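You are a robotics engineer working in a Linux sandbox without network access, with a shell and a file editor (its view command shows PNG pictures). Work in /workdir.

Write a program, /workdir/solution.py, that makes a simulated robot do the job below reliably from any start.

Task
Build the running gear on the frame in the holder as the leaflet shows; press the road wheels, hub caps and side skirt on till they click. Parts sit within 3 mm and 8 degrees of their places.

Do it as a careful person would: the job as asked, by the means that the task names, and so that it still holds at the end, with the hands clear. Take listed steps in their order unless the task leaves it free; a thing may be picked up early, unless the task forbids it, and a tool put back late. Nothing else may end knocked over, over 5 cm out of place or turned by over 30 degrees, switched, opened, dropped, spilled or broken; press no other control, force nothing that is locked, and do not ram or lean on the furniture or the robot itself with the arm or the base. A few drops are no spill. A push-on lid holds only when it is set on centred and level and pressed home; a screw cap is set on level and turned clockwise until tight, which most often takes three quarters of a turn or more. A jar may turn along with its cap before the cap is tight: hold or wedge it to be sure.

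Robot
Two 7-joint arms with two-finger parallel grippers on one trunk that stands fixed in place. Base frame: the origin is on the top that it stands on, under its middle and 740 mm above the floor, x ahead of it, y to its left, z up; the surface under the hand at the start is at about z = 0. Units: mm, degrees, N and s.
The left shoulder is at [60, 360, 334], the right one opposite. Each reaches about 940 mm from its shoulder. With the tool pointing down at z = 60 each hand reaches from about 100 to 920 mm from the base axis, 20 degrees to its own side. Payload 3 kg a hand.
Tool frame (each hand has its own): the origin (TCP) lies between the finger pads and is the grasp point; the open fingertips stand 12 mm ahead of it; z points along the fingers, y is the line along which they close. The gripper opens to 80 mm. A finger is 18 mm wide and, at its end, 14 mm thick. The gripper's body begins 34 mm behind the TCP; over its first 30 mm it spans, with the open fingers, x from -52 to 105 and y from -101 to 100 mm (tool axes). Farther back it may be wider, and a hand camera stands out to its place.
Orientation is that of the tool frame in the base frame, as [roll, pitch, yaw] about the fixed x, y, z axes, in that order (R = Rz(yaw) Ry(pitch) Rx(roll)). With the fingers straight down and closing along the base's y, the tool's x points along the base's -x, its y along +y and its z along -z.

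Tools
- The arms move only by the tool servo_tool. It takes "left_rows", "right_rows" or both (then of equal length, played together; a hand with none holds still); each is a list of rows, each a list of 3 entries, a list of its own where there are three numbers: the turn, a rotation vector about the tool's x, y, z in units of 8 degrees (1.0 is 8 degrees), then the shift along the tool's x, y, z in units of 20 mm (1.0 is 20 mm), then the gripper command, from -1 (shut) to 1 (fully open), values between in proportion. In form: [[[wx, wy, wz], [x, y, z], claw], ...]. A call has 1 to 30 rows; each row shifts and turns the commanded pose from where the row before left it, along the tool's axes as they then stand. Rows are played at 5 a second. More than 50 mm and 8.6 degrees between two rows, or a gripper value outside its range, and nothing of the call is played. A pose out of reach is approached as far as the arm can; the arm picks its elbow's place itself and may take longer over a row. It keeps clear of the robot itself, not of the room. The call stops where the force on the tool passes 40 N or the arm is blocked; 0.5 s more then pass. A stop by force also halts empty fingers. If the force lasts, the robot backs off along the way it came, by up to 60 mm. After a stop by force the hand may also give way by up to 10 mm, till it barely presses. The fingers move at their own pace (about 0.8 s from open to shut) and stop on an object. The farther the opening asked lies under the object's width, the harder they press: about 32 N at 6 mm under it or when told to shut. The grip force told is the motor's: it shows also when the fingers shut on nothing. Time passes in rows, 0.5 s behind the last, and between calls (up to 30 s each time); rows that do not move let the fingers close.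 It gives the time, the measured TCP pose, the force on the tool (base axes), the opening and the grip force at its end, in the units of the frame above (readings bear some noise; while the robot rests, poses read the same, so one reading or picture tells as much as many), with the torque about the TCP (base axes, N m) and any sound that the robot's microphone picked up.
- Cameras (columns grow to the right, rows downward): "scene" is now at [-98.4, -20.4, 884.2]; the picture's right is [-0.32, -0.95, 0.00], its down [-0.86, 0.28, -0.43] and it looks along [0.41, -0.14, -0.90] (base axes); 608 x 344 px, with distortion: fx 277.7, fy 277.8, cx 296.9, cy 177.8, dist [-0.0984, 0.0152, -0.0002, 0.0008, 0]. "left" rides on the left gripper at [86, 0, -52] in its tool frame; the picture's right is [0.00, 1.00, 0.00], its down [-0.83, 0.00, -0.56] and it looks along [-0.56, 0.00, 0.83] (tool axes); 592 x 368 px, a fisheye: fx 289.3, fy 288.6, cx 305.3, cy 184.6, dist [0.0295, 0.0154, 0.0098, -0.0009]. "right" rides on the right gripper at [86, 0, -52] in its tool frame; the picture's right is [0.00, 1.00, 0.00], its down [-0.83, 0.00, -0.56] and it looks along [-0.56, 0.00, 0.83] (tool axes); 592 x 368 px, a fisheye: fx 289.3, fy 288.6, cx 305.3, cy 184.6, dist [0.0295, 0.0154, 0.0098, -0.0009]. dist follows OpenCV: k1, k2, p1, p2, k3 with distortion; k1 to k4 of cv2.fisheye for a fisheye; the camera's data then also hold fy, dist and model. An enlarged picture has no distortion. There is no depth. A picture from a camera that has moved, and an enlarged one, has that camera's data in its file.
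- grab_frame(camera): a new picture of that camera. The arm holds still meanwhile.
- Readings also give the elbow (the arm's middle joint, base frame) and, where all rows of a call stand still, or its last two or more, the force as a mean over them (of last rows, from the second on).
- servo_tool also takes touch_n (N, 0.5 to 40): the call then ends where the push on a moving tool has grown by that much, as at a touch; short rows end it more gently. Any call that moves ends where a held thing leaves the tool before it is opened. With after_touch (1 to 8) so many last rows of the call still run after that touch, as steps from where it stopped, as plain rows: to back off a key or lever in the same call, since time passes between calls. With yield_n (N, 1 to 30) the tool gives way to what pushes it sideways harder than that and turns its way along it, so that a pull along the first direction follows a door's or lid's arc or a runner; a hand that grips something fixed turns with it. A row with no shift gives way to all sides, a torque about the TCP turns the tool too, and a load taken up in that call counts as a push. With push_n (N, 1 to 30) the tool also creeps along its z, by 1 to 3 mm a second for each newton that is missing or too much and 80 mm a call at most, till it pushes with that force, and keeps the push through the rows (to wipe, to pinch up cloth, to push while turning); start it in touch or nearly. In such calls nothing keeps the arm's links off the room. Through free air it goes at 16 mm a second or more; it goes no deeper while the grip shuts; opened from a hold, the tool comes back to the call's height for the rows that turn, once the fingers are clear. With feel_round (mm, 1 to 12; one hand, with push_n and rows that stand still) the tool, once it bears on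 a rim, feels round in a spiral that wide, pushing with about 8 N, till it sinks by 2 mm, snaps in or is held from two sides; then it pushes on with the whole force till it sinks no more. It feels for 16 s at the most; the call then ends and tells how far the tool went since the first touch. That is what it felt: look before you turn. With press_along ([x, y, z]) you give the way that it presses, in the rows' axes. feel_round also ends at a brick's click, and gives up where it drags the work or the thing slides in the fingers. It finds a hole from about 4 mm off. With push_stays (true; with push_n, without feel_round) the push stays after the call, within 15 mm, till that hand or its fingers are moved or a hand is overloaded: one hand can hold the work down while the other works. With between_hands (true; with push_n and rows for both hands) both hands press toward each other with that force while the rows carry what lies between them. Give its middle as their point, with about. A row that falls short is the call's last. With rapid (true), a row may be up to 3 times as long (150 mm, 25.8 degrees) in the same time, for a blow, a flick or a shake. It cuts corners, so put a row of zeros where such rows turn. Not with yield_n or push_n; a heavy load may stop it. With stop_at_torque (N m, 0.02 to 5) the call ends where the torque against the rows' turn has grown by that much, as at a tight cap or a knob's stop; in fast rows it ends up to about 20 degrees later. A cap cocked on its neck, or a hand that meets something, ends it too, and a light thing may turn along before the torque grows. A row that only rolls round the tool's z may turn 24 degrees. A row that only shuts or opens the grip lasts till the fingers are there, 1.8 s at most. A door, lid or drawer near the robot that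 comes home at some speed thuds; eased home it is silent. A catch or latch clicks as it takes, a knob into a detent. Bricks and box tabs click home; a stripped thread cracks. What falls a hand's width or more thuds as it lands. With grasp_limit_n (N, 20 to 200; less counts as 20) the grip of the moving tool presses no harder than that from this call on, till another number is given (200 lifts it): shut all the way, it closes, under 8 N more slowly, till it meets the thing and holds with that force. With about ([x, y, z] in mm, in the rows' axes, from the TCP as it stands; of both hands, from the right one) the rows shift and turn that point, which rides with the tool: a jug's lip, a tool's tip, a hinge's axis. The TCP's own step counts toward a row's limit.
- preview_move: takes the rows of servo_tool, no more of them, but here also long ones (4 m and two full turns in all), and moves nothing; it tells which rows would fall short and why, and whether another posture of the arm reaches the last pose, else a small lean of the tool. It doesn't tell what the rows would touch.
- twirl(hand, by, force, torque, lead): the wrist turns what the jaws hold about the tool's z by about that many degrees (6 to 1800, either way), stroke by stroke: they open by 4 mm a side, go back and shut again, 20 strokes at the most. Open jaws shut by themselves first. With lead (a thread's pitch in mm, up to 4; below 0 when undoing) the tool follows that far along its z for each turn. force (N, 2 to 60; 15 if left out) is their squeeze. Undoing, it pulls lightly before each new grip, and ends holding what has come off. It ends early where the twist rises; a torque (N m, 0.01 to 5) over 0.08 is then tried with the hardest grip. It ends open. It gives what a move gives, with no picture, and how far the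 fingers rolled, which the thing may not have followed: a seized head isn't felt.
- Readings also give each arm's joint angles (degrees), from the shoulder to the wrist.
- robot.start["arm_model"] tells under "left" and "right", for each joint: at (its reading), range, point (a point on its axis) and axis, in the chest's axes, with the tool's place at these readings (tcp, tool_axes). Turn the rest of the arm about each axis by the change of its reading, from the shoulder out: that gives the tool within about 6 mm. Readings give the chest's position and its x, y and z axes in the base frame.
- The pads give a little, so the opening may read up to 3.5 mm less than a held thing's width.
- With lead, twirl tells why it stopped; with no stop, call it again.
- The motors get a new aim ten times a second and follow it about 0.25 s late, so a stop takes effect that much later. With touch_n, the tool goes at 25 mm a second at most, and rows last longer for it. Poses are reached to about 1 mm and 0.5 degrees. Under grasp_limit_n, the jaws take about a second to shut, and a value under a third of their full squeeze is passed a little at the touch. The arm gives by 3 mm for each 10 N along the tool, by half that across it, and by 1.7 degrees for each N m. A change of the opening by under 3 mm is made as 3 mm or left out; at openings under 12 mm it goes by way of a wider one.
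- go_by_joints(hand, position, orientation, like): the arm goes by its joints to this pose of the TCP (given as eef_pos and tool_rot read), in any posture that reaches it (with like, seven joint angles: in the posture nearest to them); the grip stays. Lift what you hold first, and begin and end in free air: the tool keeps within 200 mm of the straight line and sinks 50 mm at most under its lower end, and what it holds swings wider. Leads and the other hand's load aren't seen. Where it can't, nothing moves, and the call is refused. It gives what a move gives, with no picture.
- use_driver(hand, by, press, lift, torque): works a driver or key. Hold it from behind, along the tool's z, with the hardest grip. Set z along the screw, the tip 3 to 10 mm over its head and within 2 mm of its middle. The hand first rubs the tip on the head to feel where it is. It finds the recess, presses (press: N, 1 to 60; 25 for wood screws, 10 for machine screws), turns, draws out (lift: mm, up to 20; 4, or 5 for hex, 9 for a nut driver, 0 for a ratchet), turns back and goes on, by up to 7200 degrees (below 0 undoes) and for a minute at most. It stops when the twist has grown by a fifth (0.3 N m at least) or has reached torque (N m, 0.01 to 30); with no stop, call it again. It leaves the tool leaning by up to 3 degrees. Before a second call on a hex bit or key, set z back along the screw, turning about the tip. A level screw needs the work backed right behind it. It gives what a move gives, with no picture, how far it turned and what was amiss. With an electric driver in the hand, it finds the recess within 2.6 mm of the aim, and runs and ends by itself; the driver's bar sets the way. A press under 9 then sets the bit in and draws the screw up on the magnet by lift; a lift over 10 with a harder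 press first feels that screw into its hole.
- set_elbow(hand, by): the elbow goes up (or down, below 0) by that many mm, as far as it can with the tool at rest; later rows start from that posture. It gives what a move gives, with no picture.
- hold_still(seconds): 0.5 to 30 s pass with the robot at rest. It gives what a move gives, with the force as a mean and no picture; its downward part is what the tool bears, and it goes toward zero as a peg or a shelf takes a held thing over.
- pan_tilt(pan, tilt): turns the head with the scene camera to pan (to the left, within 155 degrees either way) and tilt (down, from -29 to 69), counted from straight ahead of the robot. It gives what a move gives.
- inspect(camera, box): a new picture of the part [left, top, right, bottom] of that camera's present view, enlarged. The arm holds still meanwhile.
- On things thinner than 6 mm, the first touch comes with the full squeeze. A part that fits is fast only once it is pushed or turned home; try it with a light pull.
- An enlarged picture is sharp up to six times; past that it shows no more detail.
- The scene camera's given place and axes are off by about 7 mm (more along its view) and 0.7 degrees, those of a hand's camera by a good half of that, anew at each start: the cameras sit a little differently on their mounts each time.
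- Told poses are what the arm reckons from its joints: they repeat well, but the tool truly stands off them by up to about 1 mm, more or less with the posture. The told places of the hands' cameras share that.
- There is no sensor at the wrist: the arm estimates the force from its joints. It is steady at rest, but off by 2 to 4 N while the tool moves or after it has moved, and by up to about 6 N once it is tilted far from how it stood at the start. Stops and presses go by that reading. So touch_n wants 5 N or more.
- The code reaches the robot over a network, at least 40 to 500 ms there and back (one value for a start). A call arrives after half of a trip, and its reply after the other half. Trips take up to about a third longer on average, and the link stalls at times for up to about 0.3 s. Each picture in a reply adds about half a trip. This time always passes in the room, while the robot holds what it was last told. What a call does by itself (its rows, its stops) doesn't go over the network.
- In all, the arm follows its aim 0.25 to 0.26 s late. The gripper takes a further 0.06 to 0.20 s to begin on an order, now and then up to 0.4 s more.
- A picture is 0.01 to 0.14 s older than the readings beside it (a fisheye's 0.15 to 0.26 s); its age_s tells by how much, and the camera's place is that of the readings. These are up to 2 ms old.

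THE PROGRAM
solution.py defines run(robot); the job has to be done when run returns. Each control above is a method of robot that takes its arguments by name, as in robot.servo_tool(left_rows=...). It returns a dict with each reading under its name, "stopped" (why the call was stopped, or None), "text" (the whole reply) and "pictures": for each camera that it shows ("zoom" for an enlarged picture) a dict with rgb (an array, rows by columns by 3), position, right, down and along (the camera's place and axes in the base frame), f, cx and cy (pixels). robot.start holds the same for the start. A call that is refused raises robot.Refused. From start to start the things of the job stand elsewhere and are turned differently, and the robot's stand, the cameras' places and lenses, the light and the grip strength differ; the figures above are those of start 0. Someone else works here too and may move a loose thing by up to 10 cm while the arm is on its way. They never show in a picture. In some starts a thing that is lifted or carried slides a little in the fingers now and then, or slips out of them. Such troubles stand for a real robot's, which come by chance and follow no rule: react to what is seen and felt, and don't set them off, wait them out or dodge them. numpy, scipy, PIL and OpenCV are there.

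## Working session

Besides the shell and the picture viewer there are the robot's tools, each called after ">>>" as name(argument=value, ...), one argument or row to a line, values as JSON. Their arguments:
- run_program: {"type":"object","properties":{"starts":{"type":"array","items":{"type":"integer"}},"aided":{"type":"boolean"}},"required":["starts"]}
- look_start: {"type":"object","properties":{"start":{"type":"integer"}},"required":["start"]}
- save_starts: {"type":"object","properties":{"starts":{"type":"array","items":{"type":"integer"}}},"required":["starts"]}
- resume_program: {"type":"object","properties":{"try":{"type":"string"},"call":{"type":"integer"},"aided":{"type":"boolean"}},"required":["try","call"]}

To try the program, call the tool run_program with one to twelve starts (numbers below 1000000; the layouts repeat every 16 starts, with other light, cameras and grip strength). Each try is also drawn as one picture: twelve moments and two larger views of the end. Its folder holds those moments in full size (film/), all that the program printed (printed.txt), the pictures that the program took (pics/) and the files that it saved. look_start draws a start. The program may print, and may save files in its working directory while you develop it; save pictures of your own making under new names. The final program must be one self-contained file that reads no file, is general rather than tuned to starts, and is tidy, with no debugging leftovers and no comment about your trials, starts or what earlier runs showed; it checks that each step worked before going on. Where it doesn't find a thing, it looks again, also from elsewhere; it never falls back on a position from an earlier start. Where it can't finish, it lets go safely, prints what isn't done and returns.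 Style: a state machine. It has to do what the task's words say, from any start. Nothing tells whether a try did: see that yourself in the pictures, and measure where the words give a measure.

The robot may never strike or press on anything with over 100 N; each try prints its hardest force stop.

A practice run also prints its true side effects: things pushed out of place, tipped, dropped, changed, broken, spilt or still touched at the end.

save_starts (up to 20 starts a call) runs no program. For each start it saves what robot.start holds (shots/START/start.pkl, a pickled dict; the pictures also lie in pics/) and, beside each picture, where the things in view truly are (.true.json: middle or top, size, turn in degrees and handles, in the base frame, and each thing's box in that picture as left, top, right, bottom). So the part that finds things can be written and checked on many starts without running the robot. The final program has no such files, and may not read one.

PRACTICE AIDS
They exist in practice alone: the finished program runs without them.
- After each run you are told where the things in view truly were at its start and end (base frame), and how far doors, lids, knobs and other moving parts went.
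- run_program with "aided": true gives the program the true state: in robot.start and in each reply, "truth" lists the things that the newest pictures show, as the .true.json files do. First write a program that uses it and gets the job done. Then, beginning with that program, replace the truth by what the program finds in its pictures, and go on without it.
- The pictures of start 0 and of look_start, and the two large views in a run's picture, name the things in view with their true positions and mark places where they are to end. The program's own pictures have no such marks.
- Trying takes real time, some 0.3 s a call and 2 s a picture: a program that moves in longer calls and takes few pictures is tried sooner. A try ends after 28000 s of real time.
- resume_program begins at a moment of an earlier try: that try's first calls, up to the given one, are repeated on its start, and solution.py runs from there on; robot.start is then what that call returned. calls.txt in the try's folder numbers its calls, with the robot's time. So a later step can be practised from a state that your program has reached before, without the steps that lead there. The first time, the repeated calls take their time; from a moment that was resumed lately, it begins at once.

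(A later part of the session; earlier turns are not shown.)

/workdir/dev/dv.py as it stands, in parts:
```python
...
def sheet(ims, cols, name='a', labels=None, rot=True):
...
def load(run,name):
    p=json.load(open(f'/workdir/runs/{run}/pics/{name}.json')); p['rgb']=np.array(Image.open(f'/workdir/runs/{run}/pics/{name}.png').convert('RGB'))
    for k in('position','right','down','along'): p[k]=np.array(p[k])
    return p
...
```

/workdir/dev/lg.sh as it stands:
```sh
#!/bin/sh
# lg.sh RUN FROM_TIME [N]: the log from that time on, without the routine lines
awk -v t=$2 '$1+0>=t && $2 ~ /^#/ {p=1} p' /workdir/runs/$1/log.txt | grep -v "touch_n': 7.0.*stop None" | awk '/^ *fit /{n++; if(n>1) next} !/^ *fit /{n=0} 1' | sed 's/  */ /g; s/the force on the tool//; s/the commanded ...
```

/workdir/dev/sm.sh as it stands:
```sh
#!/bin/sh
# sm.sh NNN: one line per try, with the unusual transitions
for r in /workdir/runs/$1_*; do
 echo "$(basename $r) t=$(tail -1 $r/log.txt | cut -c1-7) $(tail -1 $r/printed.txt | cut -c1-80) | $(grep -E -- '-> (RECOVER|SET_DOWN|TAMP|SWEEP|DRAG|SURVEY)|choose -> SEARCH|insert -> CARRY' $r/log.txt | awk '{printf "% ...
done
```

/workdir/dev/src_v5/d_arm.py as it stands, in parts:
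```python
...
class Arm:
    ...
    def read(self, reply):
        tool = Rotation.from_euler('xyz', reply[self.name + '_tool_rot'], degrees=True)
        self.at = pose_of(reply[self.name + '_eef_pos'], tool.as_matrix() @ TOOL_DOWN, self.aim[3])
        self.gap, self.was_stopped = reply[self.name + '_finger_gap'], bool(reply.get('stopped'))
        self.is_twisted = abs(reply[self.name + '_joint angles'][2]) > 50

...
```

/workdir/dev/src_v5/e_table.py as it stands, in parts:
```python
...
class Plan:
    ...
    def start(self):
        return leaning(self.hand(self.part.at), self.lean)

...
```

>>> run_program(
  starts=[4807,4812,4813,4814,4815,6400,6401,6402,6403,6404,6405,6406],
)

```text
start 4807: the program ran to its end; ended at 555 s after 345 calls; force stops 0; side effects: none; picture: runs/049_start4807/film.png
truly, at the start (base frame, mm): smooth idler middle [537.0, 396.0, 14.0], turned -99.0 degrees; toothed sprocket middle [336.0, -332.0, 14.0], turned -98.0 degrees; moulded track middle [238.0, -9.0, 11.0], turned 104.0 degrees; big road wheel middle [408.0, 344.0, 14.0], turned -99.0 degrees; big road wheel middle [487.0, 331.0, 14.0], turned -99.0 degrees; big road wheel middle [566.0, 319.0, 14.0], turned -99.0 degrees; big road wheel middle [226.0, -245.0, 14.0], turned -98.0 degrees; big road wheel middle [305.0, -255.0, 14.0], turned -98.0 degrees; big road wheel middle [385.0, -266.0, 14.0], turned -98.0 degrees; hub cap middle [458.0, 409.0, 11.0], turned -99.0 degrees; hub cap middle [256.0, -321.0, 11.0], turned -98.0 degrees; side skirt middle [484.0, 39.0, 6.0], turned -83.0 degrees; leaflet middle [639.0, -16.0, 133.0], turned -90.0 degrees; track side frame middle [380.0, 40.0, 25.0], turned -90.0 degrees; blue kitting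 tray middle [492.0, 367.0, 7.0], turned -99.0 degrees
truly, at the end (base frame, mm): smooth idler middle [381.0, 179.0, 23.0], turned -99.0 degrees; toothed sprocket middle [381.0, -99.0, 23.0], turned -96.0 degrees; moulded track middle [374.0, 40.0, 23.0], turned -90.0 degrees; big road wheel middle [369.0, 60.0, 23.0], turned -102.0 degrees; big road wheel middle [369.0, 100.0, 23.0], turned -99.0 degrees; big road wheel middle [369.0, 140.0, 23.0], turned -88.0 degrees; big road wheel middle [369.0, -60.0, 23.0], turned -98.0 degrees; big road wheel middle [369.0, -20.0, 23.0], turned -98.0 degrees; big road wheel middle [369.0, 20.0, 23.0], turned -98.0 degrees; hub cap middle [381.0, 179.0, 37.0], turned -103.0 degrees; hub cap middle [381.0, -99.0, 37.0], turned -71.0 degrees; side skirt middle [400.0, 40.0, 38.0], turned -90.0 degrees
The running gear is complete.

start 4812: the program ran to its end; ended at 597 s after 369 calls; force stops 0; side effects: none; picture: runs/049_start4812/film.png
truly, at the start (base frame, mm): smooth idler middle [401.0, 451.0, 14.0], turned -94.0 degrees; toothed sprocket middle [395.0, -309.0, 14.0], turned -105.0 degrees; moulded track middle [266.0, 112.0, 11.0], turned -90.0 degrees; big road wheel middle [276.0, 388.0, 14.0], turned -94.0 degrees; big road wheel middle [356.0, 382.0, 14.0], turned -94.0 degrees; big road wheel middle [435.0, 377.0, 14.0], turned -94.0 degrees; big road wheel middle [297.0, -209.0, 14.0], turned -105.0 degrees; big road wheel middle [375.0, -229.0, 14.0], turned -105.0 degrees; big road wheel middle [452.0, -249.0, 14.0], turned -105.0 degrees; hub cap middle [321.0, 457.0, 11.0], turned -94.0 degrees; hub cap middle [318.0, -288.0, 11.0], turned -105.0 degrees; side skirt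 middle [502.0, 18.0, 6.0], turned -85.0 degrees; leaflet middle [649.0, 82.0, 133.0], turned -89.0 degrees; track side frame middle [380.0, 90.0, 25.0], turned -90.0 degrees; blue kitting tray middle [358.0, 418.0, 7.0], turned -94.0 degrees; red tape gun middle [158.0, 804.0, 29.0], turned 10.0 degrees
truly, at the end (base frame, mm): smooth idler middle [381.0, 229.0, 23.0], turned -94.0 degrees; toothed sprocket middle [382.0, -49.0, 23.0], turned -97.0 degrees; moulded track middle [374.0, 90.0, 23.0], turned -90.0 degrees; big road wheel middle [369.0, -10.0, 23.0], turned -111.0 degrees; big road wheel middle [370.0, 150.0, 23.0], turned -95.0 degrees; big road wheel middle [370.0, 110.0, 23.0], turned -95.0 degrees; big road wheel middle [369.0, 30.0, 23.0], turned -105.0 degrees; big road wheel middle [370.0, 190.0, 23.0], turned -89.0 degrees; big road wheel middle [369.0, 70.0, 23.0], turned -104.0 degrees; hub cap middle [382.0, 229.0, 37.0], turned -104.0 degrees; hub cap middle [381.0, -49.0, 37.0], turned -106.0 degrees; side skirt middle [400.0, 90.0, 38.0], turned -90.0 degrees; blue kitting tray middle [358.0, 418.0, 7.0], turned -94.0 degrees
The running gear is complete.

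start 4813: the program ran to its end; ended at 573 s after 348 calls; force stops 0; side effects: none; picture: runs/049_start4813/film.png
truly, at the start (base frame, mm): smooth idler middle [538.0, 411.0, 14.0], turned -97.0 degrees; toothed sprocket middle [335.0, -321.0, 14.0], turned -91.0 degrees; moulded track middle [202.0, -10.0, 10.0], turned 112.0 degrees; big road wheel middle [411.0, 353.0, 14.0], turned -97.0 degrees; big road wheel middle [490.0, 344.0, 14.0], turned -97.0 degrees; big road wheel middle [570.0, 335.0, 14.0], turned -97.0 degrees; big road wheel middle [216.0, -247.0, 14.0], turned -91.0 degrees; big road wheel middle [296.0, -248.0, 14.0], turned -91.0 degrees; big road wheel middle [376.0, -249.0, 14.0], turned -91.0 degrees; hub cap middle [459.0, 420.0, 11.0], turned -97.0 degrees; hub cap middle [255.0, -319.0, 11.0], turned -91.0 degrees; side skirt middle [487.0, 88.0, 6.0], turned 96.0 degrees; leaflet middle [648.0, 40.0, 133.0], turned -90.0 degrees; track side frame middle [380.0, 40.0, 25.0], turned -90.0 degrees; blue kitting tray middle [494.0, 380.0, 7.0], turned -97.0 degrees; red tape gun middle [158.0, 754.0, 29.0], turned 10.0 degrees
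truly, at the end (base frame, mm): smooth idler middle [381.0, 178.0, 23.0], turned -97.0 degrees; toothed sprocket middle [381.0, -99.0, 23.0], turned -97.0 degrees; moulded track middle [375.0, 40.0, 23.0], turned -90.0 degrees; big road wheel middle [369.0, 100.0, 23.0], turned -97.0 degrees; big road wheel middle [369.0, 140.0, 23.0], turned -83.0 degrees; big road wheel middle [369.0, 20.0, 23.0], turned -97.0 degrees; big road wheel middle [369.0, -60.0, 23.0], turned -91.0 degrees; big road wheel middle [369.0, -20.0, 23.0], turned -91.0 degrees; big road wheel middle [369.0, 60.0, 23.0], turned -65.0 degrees; hub cap middle [381.0, 179.0, 37.0], turned -103.0 degrees; hub cap middle [381.0, -99.0, 37.0], turned -61.0 degrees; side skirt middle [400.0, 40.0, 38.0], turned -90.0 degrees
The running gear is complete.

start 4814: the program ran to its end; ended at 1223 s after 595 calls; force stops 1, the hardest at 40 N; side effects: none; picture: runs/049_start4814/film.png
truly, at the start (base frame, mm): smooth idler middle [372.0, 355.0, 14.0], turned -97.0 degrees; toothed sprocket middle [325.0, -342.0, 14.0], turned -83.0 degrees; moulded track middle [202.0, 44.0, 10.0], turned -63.0 degrees; big road wheel middle [245.0, 298.0, 14.0], turned -97.0 degrees; big road wheel middle [324.0, 288.0, 14.0], turned -97.0 degrees; big road wheel middle [404.0, 279.0, 14.0], turned -97.0 degrees; big road wheel middle [198.0, -285.0, 14.0], turned -83.0 degrees; big road wheel middle [277.0, -275.0, 14.0], turned -83.0 degrees; big road wheel middle [356.0, -266.0, 14.0], turned -83.0 degrees; hub cap middle [293.0, 365.0, 11.0], turned -97.0 degrees; side skirt middle [481.0, 11.0, 6.0], turned -98.0 degrees; leaflet middle [647.0, 53.0, 133.0], turned -91.0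 degrees; blue kitting tray middle [328.0, 324.0, 7.0], turned -97.0 degrees; track side frame middle [380.0, -10.0, 25.0], turned -90.0 degrees; red tape gun middle [158.0, 704.0, 29.0], turned 10.0 degrees
truly, at the end (base frame, mm): smooth idler middle [380.0, 129.0, 23.0], turned -97.0 degrees; toothed sprocket middle [381.0, -149.0, 23.0], turned -81.0 degrees; moulded track middle [373.0, -10.0, 23.0], turned -90.0 degrees; big road wheel middle [369.0, -70.0, 23.0], turned -128.0 degrees; big road wheel middle [369.0, 90.0, 23.0], turned -82.0 degrees; big road wheel middle [369.0, 50.0, 23.0], turned -99.0 degrees; big road wheel middle [369.0, -110.0, 23.0], turned -89.0 degrees; big road wheel middle [369.0, -30.0, 23.0], turned -72.0 degrees; big road wheel middle [369.0, 10.0, 23.0], turned -81.0 degrees; hub cap middle [381.0, 129.0, 37.0], turned -97.0 degrees; hub cap middle [381.0, -149.0, 37.0], turned -17.0 degrees; side skirt middle [399.0, -10.0, 39.0], turned -90.0 degrees
Not done: side skirt

start 4815: the program ran to its end; ended at 672 s after 362 calls; force stops 0; side effects: none; picture: runs/049_start4815/film.png
truly, at the start (base frame, mm): smooth idler middle [388.0, 439.0, 14.0], turned -88.0 degrees; toothed sprocket middle [313.0, -337.0, 14.0], turned -92.0 degrees; moulded track middle [211.0, 15.0, 10.0], turned -63.0 degrees; big road wheel middle [271.0, 362.0, 14.0], turned -88.0 degrees; big road wheel middle [351.0, 365.0, 14.0], turned -88.0 degrees; big road wheel middle [431.0, 369.0, 14.0], turned -88.0 degrees; big road wheel middle [195.0, -261.0, 14.0], turned -92.0 degrees; big road wheel middle [275.0, -264.0, 14.0], turned -92.0 degrees; big road wheel middle [355.0, -266.0, 14.0], turned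 -92.0 degrees; hub cap middle [308.0, 436.0, 11.0], turned -88.0 degrees; side skirt middle [503.0, 12.0, 6.0], turned -93.0 degrees; leaflet middle [645.0, 37.0, 133.0], turned -91.0 degrees; blue kitting tray middle [349.0, 401.0, 7.0], turned -88.0 degrees; track side frame middle [380.0, 40.0, 25.0], turned -90.0 degrees; red tape gun middle [158.0, 754.0, 29.0], turned 10.0 degrees
truly, at the end (base frame, mm): smooth idler middle [380.0, 179.0, 23.0], turned -87.0 degrees; toothed sprocket middle [381.0, -100.0, 23.0], turned -95.0 degrees; moulded track middle [373.0, 39.0, 23.0], turned -90.0 degrees; big road wheel middle [369.0, -20.0, 23.0], turned -118.0 degrees; big road wheel middle [369.0, 140.0, 23.0], turned -71.0 degrees; big road wheel middle [369.0, 100.0, 23.0], turned -87.0 degrees; big road wheel middle [369.0, -60.0, 23.0], turned -92.0 degrees; big road wheel middle [369.0, 20.0, 23.0], turned -92.0 degrees; big road wheel middle [369.0, 60.0, 23.0], turned -92.0 degrees; hub cap middle [381.0, 179.0, 37.0], turned -74.0 degrees; hub cap middle [381.0, -99.0, 37.0], turned -33.0 degrees; side skirt middle [400.0, 40.0, 38.0], turned -90.0 degrees; blue kitting tray middle [349.0, 401.0, 7.0], turned -88.0 degrees
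The running gear is complete.

start 6400: the program ran to its end; ended at 586 s after 359 calls; force stops 0; side effects: none; picture: runs/049_start6400/film.png
truly, at the start (base frame, mm): smooth idler middle [336.0, 248.0, 14.0], turned -92.0 degrees; toothed sprocket middle [428.0, -461.0, 14.0], turned -76.0 degrees; moulded track middle [244.0, -63.0, 11.0], turned 88.0 degrees; big road wheel middle [213.0, 180.0, 14.0], turned -92.0 degrees; big road wheel middle [293.0, 177.0, 14.0], turned -92.0 degrees; big road wheel middle [373.0, 175.0, 14.0], turned -92.0 degrees; big road wheel middle [294.0, -419.0, 14.0], turned -76.0 degrees; big road wheel middle [372.0, -400.0, 14.0], turned -76.0 degrees; big road wheel middle [450.0, -381.0, 14.0], turned -76.0 degrees; hub cap middle [350.0, -480.0, 11.0], turned -76.0 degrees; side skirt middle [487.0, -78.0, 6.0], turned -83.0 degrees; leaflet middle [643.0, -85.0, 133.0], turned -89.0 degrees; track side frame middle [380.0, -110.0, 25.0], turned -90.0 degrees; blue kitting tray middle [294.0, 213.0, 7.0], turned -92.0 degrees
truly, at the end (base frame, mm): smooth idler middle [381.0, 29.0, 23.0], turned -92.0 degrees; toothed sprocket middle [381.0, -249.0, 23.0], turned -80.0 degrees; moulded track middle [373.0, -110.0, 23.0], turned -90.0 degrees; big road wheel middle [369.0, -170.0, 23.0], turned -92.0 degrees; big road wheel middle [369.0, -50.0, 23.0], turned -92.0 degrees; big road wheel middle [369.0, -90.0, 23.0], turned -92.0 degrees; big road wheel middle [369.0, -210.0, 23.0], turned -138.0 degrees; big road wheel middle [369.0, -10.0, 23.0], turned -60.0 degrees; big road wheel middle [369.0, -130.0, 23.0], turned -76.0 degrees; hub cap middle [381.0, -249.0, 37.0], turned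 -93.0 degrees; hub cap middle [381.0, 29.0, 37.0], turned -75.0 degrees; side skirt middle [400.0, -110.0, 38.0], turned -90.0 degrees; blue kitting tray middle [381.0, -435.0, 7.0], turned -76.0 degrees
The running gear is complete.

start 6401: the program ran to its end; ended at 612 s after 385 calls; force stops 0; side effects: none; picture: runs/049_start6401/film.png
truly, at the start (base frame, mm): smooth idler middle [423.0, 333.0, 14.0], turned -86.0 degrees; toothed sprocket middle [464.0, -362.0, 14.0], turned -85.0 degrees; moulded track middle [184.0, 42.0, 9.0], turned 93.0 degrees; big road wheel middle [308.0, 254.0, 14.0], turned -86.0 degrees; big road wheel middle [388.0, 259.0, 14.0], turned -86.0 degrees; big road wheel middle [467.0, 264.0, 14.0], turned -86.0 degrees; big road wheel middle [338.0, -301.0, 14.0], turned -85.0 degrees; big road wheel middle [417.0, -294.0, 14.0], turned -85.0 degrees; big road wheel middle [497.0, -287.0, 14.0], turned -85.0 degrees; hub cap middle [343.0, 328.0, 11.0], turned -86.0 degrees; hub cap middle [384.0, -369.0, 11.0], turned -85.0 degrees; side skirt middle [501.0, 15.0, 6.0], turned 98.0 degrees; leaflet middle [650.0, 10.0, 133.0], turned -91.0 degrees; blue kitting tray middle [385.0, 295.0, 7.0], turned -86.0 degrees; track side frame middle [380.0, -10.0, 25.0], turned -90.0 degrees
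truly, at the end (base frame, mm): smooth idler middle [381.0, 129.0, 23.0], turned -86.0 degrees; toothed sprocket middle [381.0, -149.0, 23.0], turned -80.0 degrees; moulded track middle [374.0, -11.0, 23.0], turned -90.0 degrees; big road wheel middle [369.0, -70.0, 23.0], turned -86.0 degrees; big road wheel middle [369.0, 10.0, 23.0], turned -86.0 degrees; big road wheel middle [369.0, 50.0, 23.0], turned -85.0 degrees; big road wheel middle [369.0, -110.0, 23.0], turned -152.0 degrees; big road wheel middle [369.0, 90.0, 23.0], turned -68.0 degrees; big road wheel middle [369.0, -30.0, 23.0], turned -84.0 degrees; hub cap middle [381.0, 129.0, 37.0], turned -85.0 degrees; hub cap middle [381.0, -149.0, 37.0], turned -85.0 degrees; side skirt middle [400.0, -10.0, 38.0], turned -90.0 degrees; blue kitting tray middle [421.0, -330.0, 7.0], turned -85.0 degrees
The running gear is complete.

start 6402: the program ran to its end; ended at 573 s after 355 calls; force stops 0; side effects: none; picture: runs/049_start6402/film.png
truly, at the start (base frame, mm): smooth idler middle [398.0, 272.0, 14.0], turned -112.0 degrees; toothed sprocket middle [515.0, -436.0, 14.0], turned -87.0 degrees; moulded track middle [132.0, -104.0, 9.0], turned -97.0 degrees; big road wheel middle [259.0, 250.0, 14.0], turned -112.0 degrees; big road wheel middle [334.0, 221.0, 14.0], turned -112.0 degrees; big road wheel middle [408.0, 191.0, 14.0], turned -112.0 degrees; big road wheel middle [391.0, -370.0, 14.0], turned -87.0 degrees; big road wheel middle [471.0, -366.0, 14.0], turned -87.0 degrees; big road wheel middle [551.0, -362.0, 14.0], turned -87.0 degrees; hub cap middle [323.0, 302.0, 11.0], turned -112.0 degrees; hub cap middle [435.0, -440.0, 11.0], turned -87.0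 degrees; side skirt middle [465.0, -63.0, 6.0], turned -82.0 degrees; leaflet middle [648.0, -59.0, 133.0], turned -92.0 degrees; track side frame middle [380.0, -60.0, 25.0], turned -90.0 degrees; blue kitting tray middle [347.0, 254.0, 7.0], turned -112.0 degrees; blue kitting tray middle [473.0, -402.0, 7.0], turned -87.0 degrees
truly, at the end (base frame, mm): smooth idler middle [381.0, 79.0, 23.0], turned -81.0 degrees; toothed sprocket middle [380.0, -199.0, 23.0], turned -79.0 degrees; moulded track middle [373.0, -61.0, 23.0], turned -90.0 degrees; big road wheel middle [369.0, -160.0, 23.0], turned -128.0 degrees; big road wheel middle [369.0, -40.0, 23.0], turned -111.0 degrees; big road wheel middle [369.0, 0.0, 23.0], turned -111.0 degrees; big road wheel middle [369.0, 40.0, 23.0], turned -71.0 degrees; big road wheel middle [369.0, -80.0, 23.0], turned -87.0 degrees; big road wheel middle [369.0, -120.0, 23.0], turned -87.0 degrees; hub cap middle [381.0, -199.0, 37.0], turned -102.0 degrees; hub cap middle [381.0, 79.0, 37.0], turned -85.0 degrees; side skirt middle [400.0, -60.0, 38.0], turned -90.0 degrees
The running gear is complete.

start 6403: the program ran to its end; ended at 560 s after 342 calls; force stops 0; side effects: none; picture: runs/049_start6403/film.png
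truly, at the start (base frame, mm): smooth idler middle [466.0, 369.0, 14.0], turned -82.0 degrees; toothed sprocket middle [420.0, -396.0, 14.0], turned -86.0 degrees; moulded track middle [130.0, -7.0, 9.0], turned -81.0 degrees; big road wheel middle [357.0, 282.0, 14.0], turned -82.0 degrees; big road wheel middle [436.0, 293.0, 14.0], turned -82.0 degrees; big road wheel middle [515.0, 303.0, 14.0], turned -82.0 degrees; big road wheel middle [296.0, -332.0, 14.0], turned -86.0 degrees; big road wheel middle [375.0, -327.0, 14.0], turned -86.0 degrees; big road wheel middle [455.0, -322.0, 14.0], turned -86.0 degrees; hub cap middle [387.0, 359.0, 11.0], turned -82.0 degrees; side skirt middle [284.0, 13.0, 6.0], turned -84.0 degrees; leaflet middle [644.0, -17.0, 133.0], turned -89.0 degrees; track side frame middle [380.0, -10.0, 25.0], turned -90.0 degrees; blue kitting tray middle [431.0, 328.0, 7.0], turned -82.0 degrees
truly, at the end (base frame, mm): smooth idler middle [381.0, 128.0, 23.0], turned -82.0 degrees; toothed sprocket middle [381.0, -149.0, 23.0], turned -76.0 degrees; moulded track middle [374.0, -9.0, 23.0], turned -90.0 degrees; big road wheel middle [369.0, 10.0, 23.0], turned -82.0 degrees; big road wheel middle [369.0, 50.0, 23.0], turned -81.0 degrees; big road wheel middle [369.0, 90.0, 23.0], turned -65.0 degrees; big road wheel middle [369.0, -110.0, 23.0], turned -102.0 degrees; big road wheel middle [369.0, -30.0, 23.0], turned -86.0 degrees; big road wheel middle [369.0, -70.0, 23.0], turned -86.0 degrees; hub cap middle [381.0, 129.0, 37.0], turned -78.0 degrees; hub cap middle [381.0, -149.0, 37.0], turned -105.0 degrees; side skirt middle [400.0, -10.0, 38.0], turned -90.0 degrees; blue kitting tray middle [378.0, -363.0, 7.0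], turned -86.0 degrees
The running gear is complete.

start 6404: the program ran to its end; ended at 647 s after 337 calls; force stops 0; side effects: none; picture: runs/049_start6404/film.png
truly, at the start (base frame, mm): smooth idler middle [317.0, 344.0, 14.0], turned -70.0 degrees; toothed sprocket middle [482.0, -399.0, 14.0], turned -96.0 degrees; moulded track middle [199.0, -12.0, 10.0], turned 113.0 degrees; big road wheel middle [230.0, 235.0, 14.0], turned -70.0 degrees; big road wheel middle [305.0, 263.0, 14.0], turned -70.0 degrees; big road wheel middle [380.0, 291.0, 14.0], turned -70.0 degrees; big road wheel middle [370.0, -316.0, 14.0], turned -96.0 degrees; big road wheel middle [450.0, -324.0, 14.0], turned -96.0 degrees; big road wheel middle [529.0, -332.0, 14.0], turned -96.0 degrees; hub cap middle [242.0, 316.0, 11.0], turned -70.0 degrees; side skirt middle [497.0, 62.0, 6.0], turned -95.0 degrees; leaflet middle [648.0, -10.0, 133.0], turned -90.0 degrees; track side frame middle [380.0, -10.0, 25.0], turned -90.0 degrees; blue kitting tray middle [292.0, 297.0, 7.0], turned -70.0 degrees; blue kitting tray middle [446.0, -360.0, 7.0], turned -96.0 degrees
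truly, at the end (base frame, mm): smooth idler middle [381.0, 128.0, 23.0], turned -70.0 degrees; toothed sprocket middle [381.0, -149.0, 23.0], turned -96.0 degrees; moulded track middle [375.0, -11.0, 23.0], turned -90.0 degrees; big road wheel middle [369.0, -70.0, 23.0], turned -71.0 degrees; big road wheel middle [369.0, -110.0, 23.0], turned -100.0 degrees; big road wheel middle [369.0, 10.0, 23.0], turned -70.0 degrees; big road wheel middle [369.0, 50.0, 23.0], turned -96.0 degrees; big road wheel middle [369.0, 90.0, 23.0], turned -80.0 degrees; big road wheel middle [369.0, -30.0, 23.0], turned -96.0 degrees; hub cap middle [381.0, -149.0, 37.0], turned -109.0 degrees; hub cap middle [381.0, 129.0, 37.0], turned -96.0 degrees; side skirt middle [400.0, -10.0, 38.0], turned -90.0 degrees; blue kitting tray middle [446.0, -360.0, 7.0], turned -96.0 degrees
The running gear is complete.

start 6405: the program ran to its end; ended at 650 s after 371 calls; force stops 0; side effects: none; picture: runs/049_start6405/film.png
truly, at the start (base frame, mm): smooth idler middle [444.0, 389.0, 14.0], turned -92.0 degrees; toothed sprocket middle [364.0, -421.0, 14.0], turned -120.0 degrees; moulded track middle [231.0, -29.0, 11.0], turned -76.0 degrees; big road wheel middle [322.0, 321.0, 14.0], turned -92.0 degrees; big road wheel middle [402.0, 318.0, 14.0], turned -92.0 degrees; big road wheel middle [482.0, 315.0, 14.0], turned -92.0 degrees; big road wheel middle [296.0, -298.0, 14.0], turned -120.0 degrees; big road wheel middle [365.0, -339.0, 14.0], turned -120.0 degrees; big road wheel middle [435.0, -379.0, 14.0], turned -120.0 degrees; hub cap middle [364.0, 392.0, 11.0], turned -92.0 degrees; hub cap middle [295.0, -381.0, 11.0], turned -120.0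 degrees; side skirt middle [464.0, -3.0, 6.0], turned -84.0 degrees; leaflet middle [644.0, -6.0, 133.0], turned -91.0 degrees; track side frame middle [380.0, -10.0, 25.0], turned -90.0 degrees; blue kitting tray middle [403.0, 354.0, 7.0], turned -92.0 degrees; red tape gun middle [158.0, 704.0, 29.0], turned 10.0 degrees
truly, at the end (base frame, mm): smooth idler middle [382.0, 129.0, 23.0], turned -62.0 degrees; toothed sprocket middle [382.0, -149.0, 23.0], turned -126.0 degrees; moulded track middle [374.0, -9.0, 23.0], turned -90.0 degrees; big road wheel middle [369.0, -110.0, 23.0], turned -108.0 degrees; big road wheel middle [369.0, 50.0, 23.0], turned -92.0 degrees; big road wheel middle [369.0, 90.0, 23.0], turned -76.0 degrees; big road wheel middle [369.0, -70.0, 23.0], turned -120.0 degrees; big road wheel middle [369.0, 10.0, 23.0], turned -120.0 degrees; big road wheel middle [369.0, -30.0, 23.0], turned -121.0 degrees; hub cap middle [381.0, 129.0, 37.0], turned -92.0 degrees; hub cap middle [381.0, -149.0, 37.0], turned -121.0 degrees; side skirt middle [400.0, -10.0, 38.0], turned -90.0 degrees; blue kitting tray middle [403.0, 354.0, 7.0], turned -92.0 degrees; blue kitting tray middle [347.0, -370.0, 7.0], turned -120.0 degrees
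The running gear is complete.

start 6406: the program ran to its end; ended at 724 s after 348 calls; force stops 0; side effects: none; picture: runs/049_start6406/film.png
truly, at the start (base frame, mm): smooth idler middle [454.0, 385.0, 14.0], turned -74.0 degrees; toothed sprocket middle [372.0, -367.0, 14.0], turned -91.0 degrees; moulded track middle [202.0, 4.0, 10.0], turned 90.0 degrees; big road wheel middle [358.0, 283.0, 14.0], turned -74.0 degrees; big road wheel middle [435.0, 305.0, 14.0], turned -74.0 degrees; big road wheel middle [512.0, 326.0, 14.0], turned -74.0 degrees; big road wheel middle [253.0, -293.0, 14.0], turned -91.0 degrees; big road wheel middle [333.0, -294.0, 14.0], turned -91.0 degrees; big road wheel middle [413.0, -296.0, 14.0], turned -91.0 degrees; hub cap middle [377.0, 363.0, 11.0], turned -74.0 degrees; hub cap middle [292.0, -366.0, 11.0], turned -91.0 degrees; side skirt middle [510.0, -26.0, 6.0], turned -92.0 degrees; leaflet middle [648.0, -10.0, 133.0], turned -90.0 degrees; track side frame middle [380.0, -10.0, 25.0], turned -90.0 degrees; blue kitting tray middle [426.0, 339.0, 7.0], turned -74.0 degrees
truly, at the end (base frame, mm): smooth idler middle [381.0, 128.0, 23.0], turned -75.0 degrees; toothed sprocket middle [381.0, -150.0, 23.0], turned -98.0 degrees; moulded track middle [374.0, -11.0, 23.0], turned -90.0 degrees; big road wheel middle [369.0, 10.0, 23.0], turned -75.0 degrees; big road wheel middle [369.0, 50.0, 23.0], turned -75.0 degrees; big road wheel middle [369.0, 90.0, 23.0], turned -58.0 degrees; big road wheel middle [369.0, -110.0, 23.0], turned -77.0 degrees; big road wheel middle [369.0, -70.0, 23.0], turned -91.0 degrees; big road wheel middle [369.0, -30.0, 23.0], turned -91.0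 degrees; hub cap middle [381.0, 129.0, 37.0], turned -75.0 degrees; hub cap middle [381.0, -149.0, 37.0], turned -91.0 degrees; side skirt middle [400.0, -10.0, 38.0], turned -90.0 degrees; blue kitting tray middle [426.0, 339.0, 7.0], turned -74.0 degrees
The running gear is complete.
```

```bash
cd /workdir; sh dev/sm.sh 049 | cut -c1-330; sh dev/lg.sh 049_start4814 $(grep "side skirt" runs/049_start4814/log.txt | head -1 | awk '{print int($1)}') 60 | cut -c1-190
```

```text
049_start4807 t= 554.5  The running gear is complete. | 503:choose>DRAG  feel=2 tw=0 lim=0 prev=0
049_start4812 t= 596.6  The running gear is complete. | 434:carry>SET_DOWN 550:choose>DRAG  feel=1 tw=0 lim=0 prev=0
049_start4813 t= 572.8  The running gear is complete. | 488:choose>DRAG 517:carry>SET_DOWN  feel=2 tw=2 lim=0 prev=0
049_start4814 t=1223.3  Not done: side skirt | 333:carry>SET_DOWN 565:carry>RECOVER 624:grasp>RECOVER 683:grasp>RECOVER 734:grasp>RECOVER 786:grasp>RECOVER 846:grasp>RECOVER 902:grasp>RECOVER 956:grasp>RECOVER 1011:grasp>RECOVER 1073:grasp>RECOVER 1126:grasp>RECOVER 1175:grasp>RECOVER  feel=2 tw=0 lim=1 prev=0
049_start4815 t= 670.8  The running gear is complete. | 343:carry>SET_DOWN 484:carry>SET_DOWN 618:choose>DRAG  feel=2 tw=2 lim=0 prev=0
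049_start6400 t= 585.1  The running gear is complete. | 312:carry>SET_DOWN 538:choose>DRAG  feel=0 tw=0 lim=0 prev=0
049_start6401 t= 612.0  The running gear is complete. | 271:grasp>RECOVER 537:choose>DRAG 563:carry>SET_DOWN  feel=2 tw=14 lim=0 prev=0
049_start6402 t= 572.5  The running gear is complete. | 363:carry>SET_DOWN  feel=0 tw=0 lim=0 prev=0
049_start6403 t= 559.1  The running gear is complete. | 446:carry>SET_DOWN  feel=1 tw=0 lim=0 prev=0
049_start6404 t= 645.9  The running gear is complete. | 587:choose>DRAG  feel=0 tw=0 lim=0 prev=0
049_start6405 t= 649.3  The running gear is complete. | 420:carry>SET_DOWN 597:choose>DRAG  feel=4 tw=0 lim=0 prev=0
049_start6406 t= 721.8  The running gear is complete. | 649:choose>DRAG  feel=2 tw=1 lim=0 prev=0
 549.4 #323-329 check -> CHOOSE at [400.1 379.9 450.1 -90.2 0.1 0. ] gap 60.7 tw 0
 549.4 #329-330 choose -> APPROACH side skirt SEAT right part [480.1 11.5 2. -8.4] start [476.5 -13.2 16.5 81.6 0. -4. ] open 50 room 4.7 end [399.2 -35.1 46.5 90. 0. 0. ] tilt 0>0
 554.6 #330-332 approach -> CHOOSE side[479.4 11.5 2. -8.4]
 554.6 #332-333 choose -> GRASP side skirt SEAT right part [479.4 11.5 2. -8.4] start [477.2 -3.3 16.5 81.6 0. -4. ] open 50 room 4.7 end [399.2 -25.1 46.5 90. 0. 0. ] tilt 0>0
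 563.8 #333-340 grasp -> CARRY at [476.9 -2.7 17.1 81.7 0.2 -3.8] gap 33.1 tw 0 part-seat [ 81.7 21.6 -31. ]
 #341 {} pos [399.8 -26.7 81.2] F [ 0.3 0.1 -0.3] gap 0.0 heard None stop row 8 (right hand): the held thing left the tool; 
 565.7 #340-341 carry -> RECOVER at [399.8 -26.7 81.2 89.6 0.2 -0. ] gap 0.0 tw 0 part-seat [ 1.6 -2.1 33.1]
 568.4 #341-343 recover -> HUNT 
 572.4 #343-348 hunt -> EXAMINE [408.6 -10.9 13. 0. ] [408.6 -40.5 13. 0. ] [408.6 18.7 13. 0. ] [479.4 11.5 2. -8.4]
 585.5 #348-354 examine -> CHOOSE side skirt [397.3 -8.8 35.1 -0.1 -0. -0.1] tilt -38
 615.4 #354-357 choose -> APPROACH side skirt STAGE right part [397.3 -8.8 35.1 -0.1] start [397.4 62. 59.9 89.9 0.1 -4. ] open 50 room 6.2 end [226.7 117.6 27.7 115. 0. 25. ] tilt -38>13
 619.6 #357-358 approach -> GRASP 
 624.8 #358-362 grasp -> RECOVER at [400.1 62.4 64.8 89.9 0. -4.4] gap 0.0 tw 0
 628.0 #362-364 recover -> HUNT 
 632.1 #364-369 hunt -> EXAMINE [408.6 -10.9 13. 0. ] [408.6 -40.5 13. 0. ] [408.6 18.7 13. 0. ] [397.3 -8.8 35.1 -0.1]
 644.6 #369-375 examine -> CHOOSE side skirt [396.8 -8.8 34.9 -0. -0. -0.1] tilt -37
 674.1 #375-378 choose -> APPROACH side skirt STAGE right part [396.8 -8.8 34.9 -0. ] start [396.8 62. 59.6 90. 0.1 -4. ] open 50 room 5.9 end [226.7 117.5 27.2 115. 0. 25. ] tilt -37>12
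 678.4 #378-379 approach -> GRASP 
 #383 {} pos [399.1 62.4 64.6] F [-0.3 0.9 1.5] gap 0.0 heard None stop row 1 (right hand):  passed its limit at 40 N (the readings are from after the
 683.5 #379-383 grasp -> RECOVER at [399.1 62.4 64.6 89.9 0.1 -4.2] gap 0.0 tw 0
 686.2 #383-385 recover -> HUNT 
 690.3 #385-390 hunt -> EXAMINE [408.6 -10.9 13. 0. ] [405.7 -40.5 13. 0. ] [405.7 18.7 13. 0. ] [396.8 -8.8 34.9 -0. ]
 703.0 #390-396 examine -> CHOOSE side skirt [396.8 -9.1 34.8 -0. -0. -0. ] tilt -34
 724.6 #396-399 choose -> APPROACH side skirt STAGE right part [396.8 -9.1 34.8 -0. ] start [396.9 61.7 59. 90. 0. -4. ] open 50 room 5.3 end [226.4 117.4 26. 115. 0. 25. ] tilt -34>9
 729.4 #399-400 approach -> GRASP 
 734.5 #400-404 grasp -> RECOVER at [399.2 61.6 63.4 89.9 0.1 -4.4] gap 0.0 tw 0
 738.1 #404-406 recover -> HUNT 
 741.9 #406-411 hunt -> EXAMINE [408.6 -10.9 13. 0. ] [405.7 -40.5 13. 0. ] [405.7 18.7 13. 0. ] [396.8 -9.1 34.8 -0. ]
 754.4 #411-417 examine -> CHOOSE side skirt [396.9 -9.6 34.3 -0. -0. -0. ] tilt -31
 777.3 #417-420 choose -> APPROACH side skirt STAGE right part [396.9 -9.6 34.3 -0. ] start [396.8 -80.4 57.9 90. 0. -4. ] open 50 room 4.3 end [ 216.7 -110.9 24.5 90. 0. 25. ] tilt -31>6
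 781.5 #420-421 approach -> GRASP 
 786.5 #421-425 grasp -> RECOVER at [400.9 -79.6 63.3 89.8 -0.1 -4.7] gap 0.0 tw 0
 789.8 #425-427 recover -> HUNT 
 793.7 #427-432 hunt -> EXAMINE [408.6 -10.9 13. 0. ] [405.7 -40.5 13. 0. ] [405.7 18.7 13. 0. ] [396.9 -9.6 34.3 -0. ]
 806.5 #432-438 examine -> CHOOSE side skirt [396.9 -9.5 34.5 0. -0. 0. ] tilt -31
 836.4 #438-441 choose -> APPROACH side skirt STAGE right part [396.9 -9.5 34.5 0. ] start [396.9 -80.3 58. 90. -0. -4. ] open 50 room 4.4 end [ 216.7 -110.9 24.4 90. 0. 25. ] tilt -31>6
 841.6 #441-442 approach -> GRASP 
 846.8 #442-446 grasp -> RECOVER at [399.2 -80.4 63.1 89.9 0. -4.4] gap 0.0 tw 0
 850.2 #446-448 recover -> HUNT 
 854.2 #448-453 hunt -> EXAMINE [408.6 -10.9 13. 0. ] [405.7 -40.5 13. 0. ] [408.6 18.7 13. 0. ] [396.9 -9.5 34.5 0. ]
 866.8 #453-459 examine -> CHOOSE side skirt [397.1 -9.5 34.4 0. -0. 0.1] tilt -29
 891.2 #459-462 choose -> APPROACH side skirt STAGE right part [397.1 -9.5 34.4 0. ] start [397.1 -80.4 57.5 90. -0.1 -4. ] open 50 room 3.9 end [ 216.6 -110.9 23.8 90. 0. 25. ] tilt -29>4
 896.4 #462-463 approach -> GRASP 
 902.6 #463-468 grasp -> RECOVER at [399.4 -80.1 62. 89.9 -0.2 -4.6] gap 0.0 tw 0
 906.0 #468-470 recover -> HUNT 
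 909.8 #470-475 hunt -> EXAMINE [408.6 -10.9 13. 0. ] [408.6 -40.5 13. 0. ] [408.6 18.7 13. 0. ] [397.1 -9.5 34.4 0. ]
 922.7 #475-481 examine -> CHOOSE side skirt [397.1 -9.5 34.7 0.1 -0. 0. ] tilt -27
 944.9 #481-484 choose -> APPROACH side skirt STAGE right part [397.1 -9.5 34.7 0.1] start [397.3 -80.3 57.3 90.1 -0. -4. ] open 50 room 3.7 end [ 216.4 -110.9 22.7 90. 0. 25. ] tilt -27>2
 950.2 #484-485 approach -> GRASP 
 956.1 #485-490 grasp -> RECOVER at [400.4 -80.1 62.3 89.9 -0.2 -4.7] gap 0.0 tw 0
 959.5 #490-492 recover -> HUNT 
 963.7 #492-497 hunt -> EXAMINE [408.6 -10.9 13. 0. ] [408.6 -40.5 13. 0. ] [408.6 18.7 13. 0. ] [397.1 -9.5 34.7 0.1]
 976.5 #497-503 examine -> CHOOSE side skirt [397.4 -9.4 34.1 0.2 -0. 0.1] tilt -27
1000.8 #503-506 choose -> APPROACH side skirt STAGE right part [397.4 -9.4 34.1 0.2] start [397.6 -80.3 56.6 90.2 -0.1 -4. ] open 50 room 2.9 end [ 216.4 -110.9 22.5 90. 0. 25. ] tilt -27>2
1006.0 #506-507 approach -> GRASP 
1011.1 #507-511 grasp -> RECOVER at [401.1 -80. 62.1 90.1 -0.2 -4.8] gap 0.0 tw 0
1014.5 #511-513 recover -> HUNT 
1018.5 #513-518 hunt -> EXAMINE [408.6 -10.9 13. 0. ] [408.6 -40.5 13. 0. ] [408.6 18.7 13. 0. ] [397.4 -9.4 34.1 0.2]
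1031.0 #518-524 examine -> CHOOSE side skirt [397.4 -9.5 34.1 0.2 -0. 0.2] tilt -26
1061.5 #524-527 choose -> APPROACH side skirt STAGE right part [397.4 -9.5 34.1 0.2] start [397.6 -80.4 56.4 90.2 -0.2 -4. ] open 50 room 2.7 end [ 216.3 -110.9 22.3 90. 0. 25. ] tilt -26>1
```

```bash
cd /workdir/dev; cat > t68.py <<'E'
exec(open('dv.py').read())
run='049_start4814'
names=sorted(os.path.basename(f)[:-4] for f in glob.glob(f'/workdir/runs/{run}/pics/*.png'))
ns=[n for n in names if 'right' in n]
calls=open(f'/workdir/runs/{run}/calls.txt').read().splitlines()
print(ns[-45:])
E
python3 t68.py; tail -12 ../runs/049_start4814/log.txt | cut -c1-200 | sed 's/  */ /g'
```

```text
['043_right', '070_right', '107_right', '131_right', '162_right', '183_right', '282_right', '306_right', '370_right', '388_right', '391_right', '393_right', '411_right', '413_right', '415_right', '433_right', '435_right', '437_right', '455_right', '457_right', '459_right', '477_right', '479_right', '481_right', '499_right', '501_right', '503_right', '522_right', '524_right', '526_right', '545_right', '547_right', '549_right', '567_right', '569_right', '571_right', '591_right', '593_right', '595_right', '613_right', '615_right', '617_right', '635_right', '637_right', '639_right']
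1146.1 #562-568 examine -> CHOOSE side skirt [397.1 -9.3 34.1 0.1 -0. 0.1] tilt -26
1165.3 #568-571 choose -> APPROACH side skirt STAGE right part [397.1 -9.3 34.1 0.1] start [397.2 -80.1 56.5 90.1 -0.1 -4. ] open 50 room 2.9 end [ 216.3 -110.9 22.2 90. 0. 25. ] ti
1170.0 #571-572 approach -> GRASP 
 #574 {'touch_n': 7.0} pos [397. -80.2 66.8] F [-0.8 0.3 0.1] gap 50.0 heard None stop None
 #575 {'touch_n': 7.0} pos [397.3 -80.4 56.5] F [-1.7 0.6 -1.1] gap 50.0 heard None stop None
1175.1 #572-576 grasp -> RECOVER at [401.4 -79.8 62.2 89.9 -0.3 -4.5] gap 0.0 tw 0
1178.7 #576-578 recover -> HUNT 
1182.5 #578-583 hunt -> EXAMINE [408.6 -10.9 13. 0. ] [408.6 -40.5 13. 0. ] [408.6 18.7 13. 0. ] [397.1 -9.3 34.1 0.1]
1194.6 #583-589 examine -> CHOOSE side skirt [397.4 -9.1 34.2 0.2 -0. 0.2] tilt -26
1214.9 #589-592 choose -> APPROACH side skirt STAGE right part [397.4 -9.1 34.2 0.2] start [397.6 -80. 56.5 90.2 -0.2 -4. ] open 50 room 2.9 end [ 216.4 -110.9 22.5 90. 0. 25. ] ti
1219.2 #592-593 approach -> GRASP 
1223.3 #593-595 withdraw -> END at [ 399.9 -380. 450.1 90. 0. -0.1] gap 49.8 tw 0
```

```bash
cd /workdir/dev; cat > t68.py <<'E'
exec(open('dv.py').read())
run='049_start4814'
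sheet([load(run,n)['rgb'] for n in ('388_right','391_right','393_right','637_right')],2)
E
python3 t68.py
```

```text
(no output)
```

View /workdir/pics/a.png

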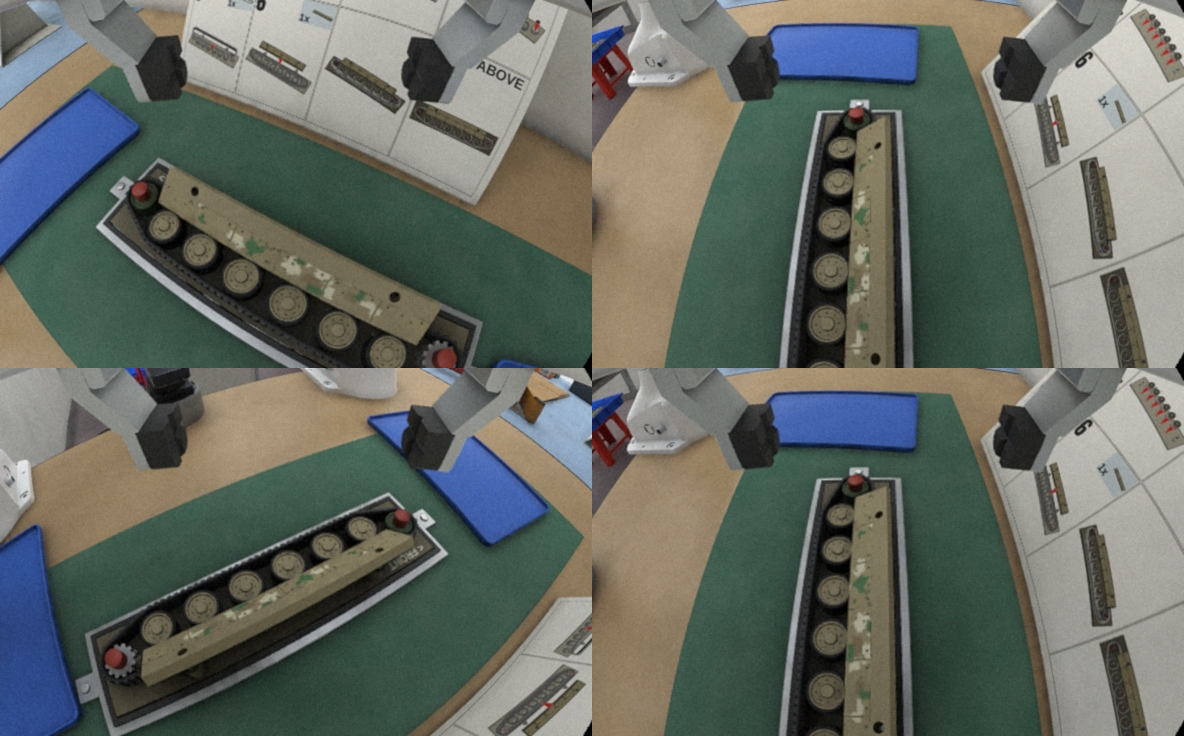

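```bash
cd /workdir; cat dev/tumble.py; sed -n 355,359p runs/049_start4814/calls.txt; cat > solution.py <<'E'
import numpy as np
from scipy.spatial.transform import Rotation
np.set_printoptions(suppress=True, precision=1)
def run(robot):
    st={'r':robot.start}
    def show(tag,r):
        print(tag, np.array(r['right_eef_pos']), 'F',np.array(r['right_force']), r.get('heard'), str(r.get('stopped'))[:60])
        st['r']=r
    def truth():
        r=robot.grab_frame(camera='scene')
        for t in r['truth']:
            if 'skirt' in t['name'] or 'track' in t['name']: print('   ',t['name'][-5:],t['centre'],t['foot_top_z'],t['tilt'],end='')
        print()
    def row(d):
        R=Rotation.from_euler('xyz',st['r']['right_tool_rot'],degrees=True).as_matrix()
        return [[0,0,0],(np.array(d,float)@R/20).tolist(),-1]
    show('start',robot.start); print(sorted(robot.start.keys())); truth()
    d=np.array([400,-10,80])-st['r']['right_eef_pos']
    show('over',robot.servo_tool(right_rows=[row(d/8)]*8+[row((0,0,0))]*3)); truth()
    show('touch',robot.servo_tool(right_rows=[row((0,0,-3))]*10,touch_n=7)); truth()
    show('press',robot.servo_tool(right_rows=[row((0,0,0))]*8,push_n=8)); truth()
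    show('press',robot.servo_tool(right_rows=[row((0,0,0))]*8,push_n=25)); truth()
    show('press+yield',robot.servo_tool(right_rows=[row((0,0,0))]*12,push_n=30,yield_n=2)); truth()
E
```

```text
# ---- development: made-up tumbles
import random as _rd
_carry = Job.carry
_done = set()
def _tumble(self):
    if not _done: _rd.seed(int(abs(self.robot.start['left_eef_pos'][0]) * 10) + SEED)
    arm, kind = self.arm, self.seat.kind
    if self.plan.purpose is not Purpose.SEAT or self.seat.name in _done: return _carry(self)
    _done.add(self.seat.name)
    if _rd.random() > CHANCE(kind): return _carry(self)
    goal = self.plan.hand(self.plan.goal); u = _rd.choice([1, _rd.random(), _rd.random(), _rd.random()])
    at = pose(*(arm.aim[:2] * (1 - u) + goal[:2] * u + [_rd.uniform(-12, 12), _rd.uniform(-12, 12)]), 75 if kind.is_round else 83, goal[3])
    self.travel(arm, at, at[2], rest=0)
    if kind.is_round: arm.go(at + pose(z=8, pitch=_rd.choice([0, 25, 50, 50, 65]) * (u < 1 or 0.5), yaw=_rd.uniform(-30, 30)))
    else: arm.go(at + pose(yaw=_rd.uniform(-8, 8), roll=_rd.choice([0, 0, 12, -12])))
    arm.grip(75)
    arm.go(at_height(at, 120), rest=3); arm.grip(0)
    _l(f"      FAKE tumble {kind.name} from {at}")
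    return State.RECOVER
Job.carry = _tumble
_ff = find_fallen; _EX = []; _JOB = []
_ex = Job.examine
def _examine(self):
    _JOB[:] = [self]; return _ex(self)
Job.examine = _examine
def find_fallen(views, kind, place, head):
    p = _ff(views, kind, place, head); job = _JOB[0]
    r = job.robot.grab_frame(camera=next(a.name for a in job.arms if not a.is_parked))
    if 'truth' in r:
        T = r['truth']; T = T.get('things', T) if isinstance(T, dict) else T
        t = min((t for t in T if kind.name.split()[-1] in t['name']), key=lambda t: apart(t['centre'], place), default=None)
        if t: _l(f"      FAKE truth {np.array(t['centre']) - (0, 0, kind.height / 2)} yaw {t['yaw'] + 90} tilt {t['tilt']}")
        a = next(a for a in job.arms if not a.is_parked)
        _EX.append(dict(kind=kind.name, place=place, truth=t, views=[v.picture for v in views], mount=a.mount, cast=a.cast, frame=job.table.frame, head=head.origin))
        _pk.dump(_EX, open('exams.pkl', 'wb'))
    return p
355 613.0 s servo_tool
356 615.4 s go_by_joints
357 617.0 s preview_move
358 619.6 s servo_tool
359 620.8 s servo_tool
```

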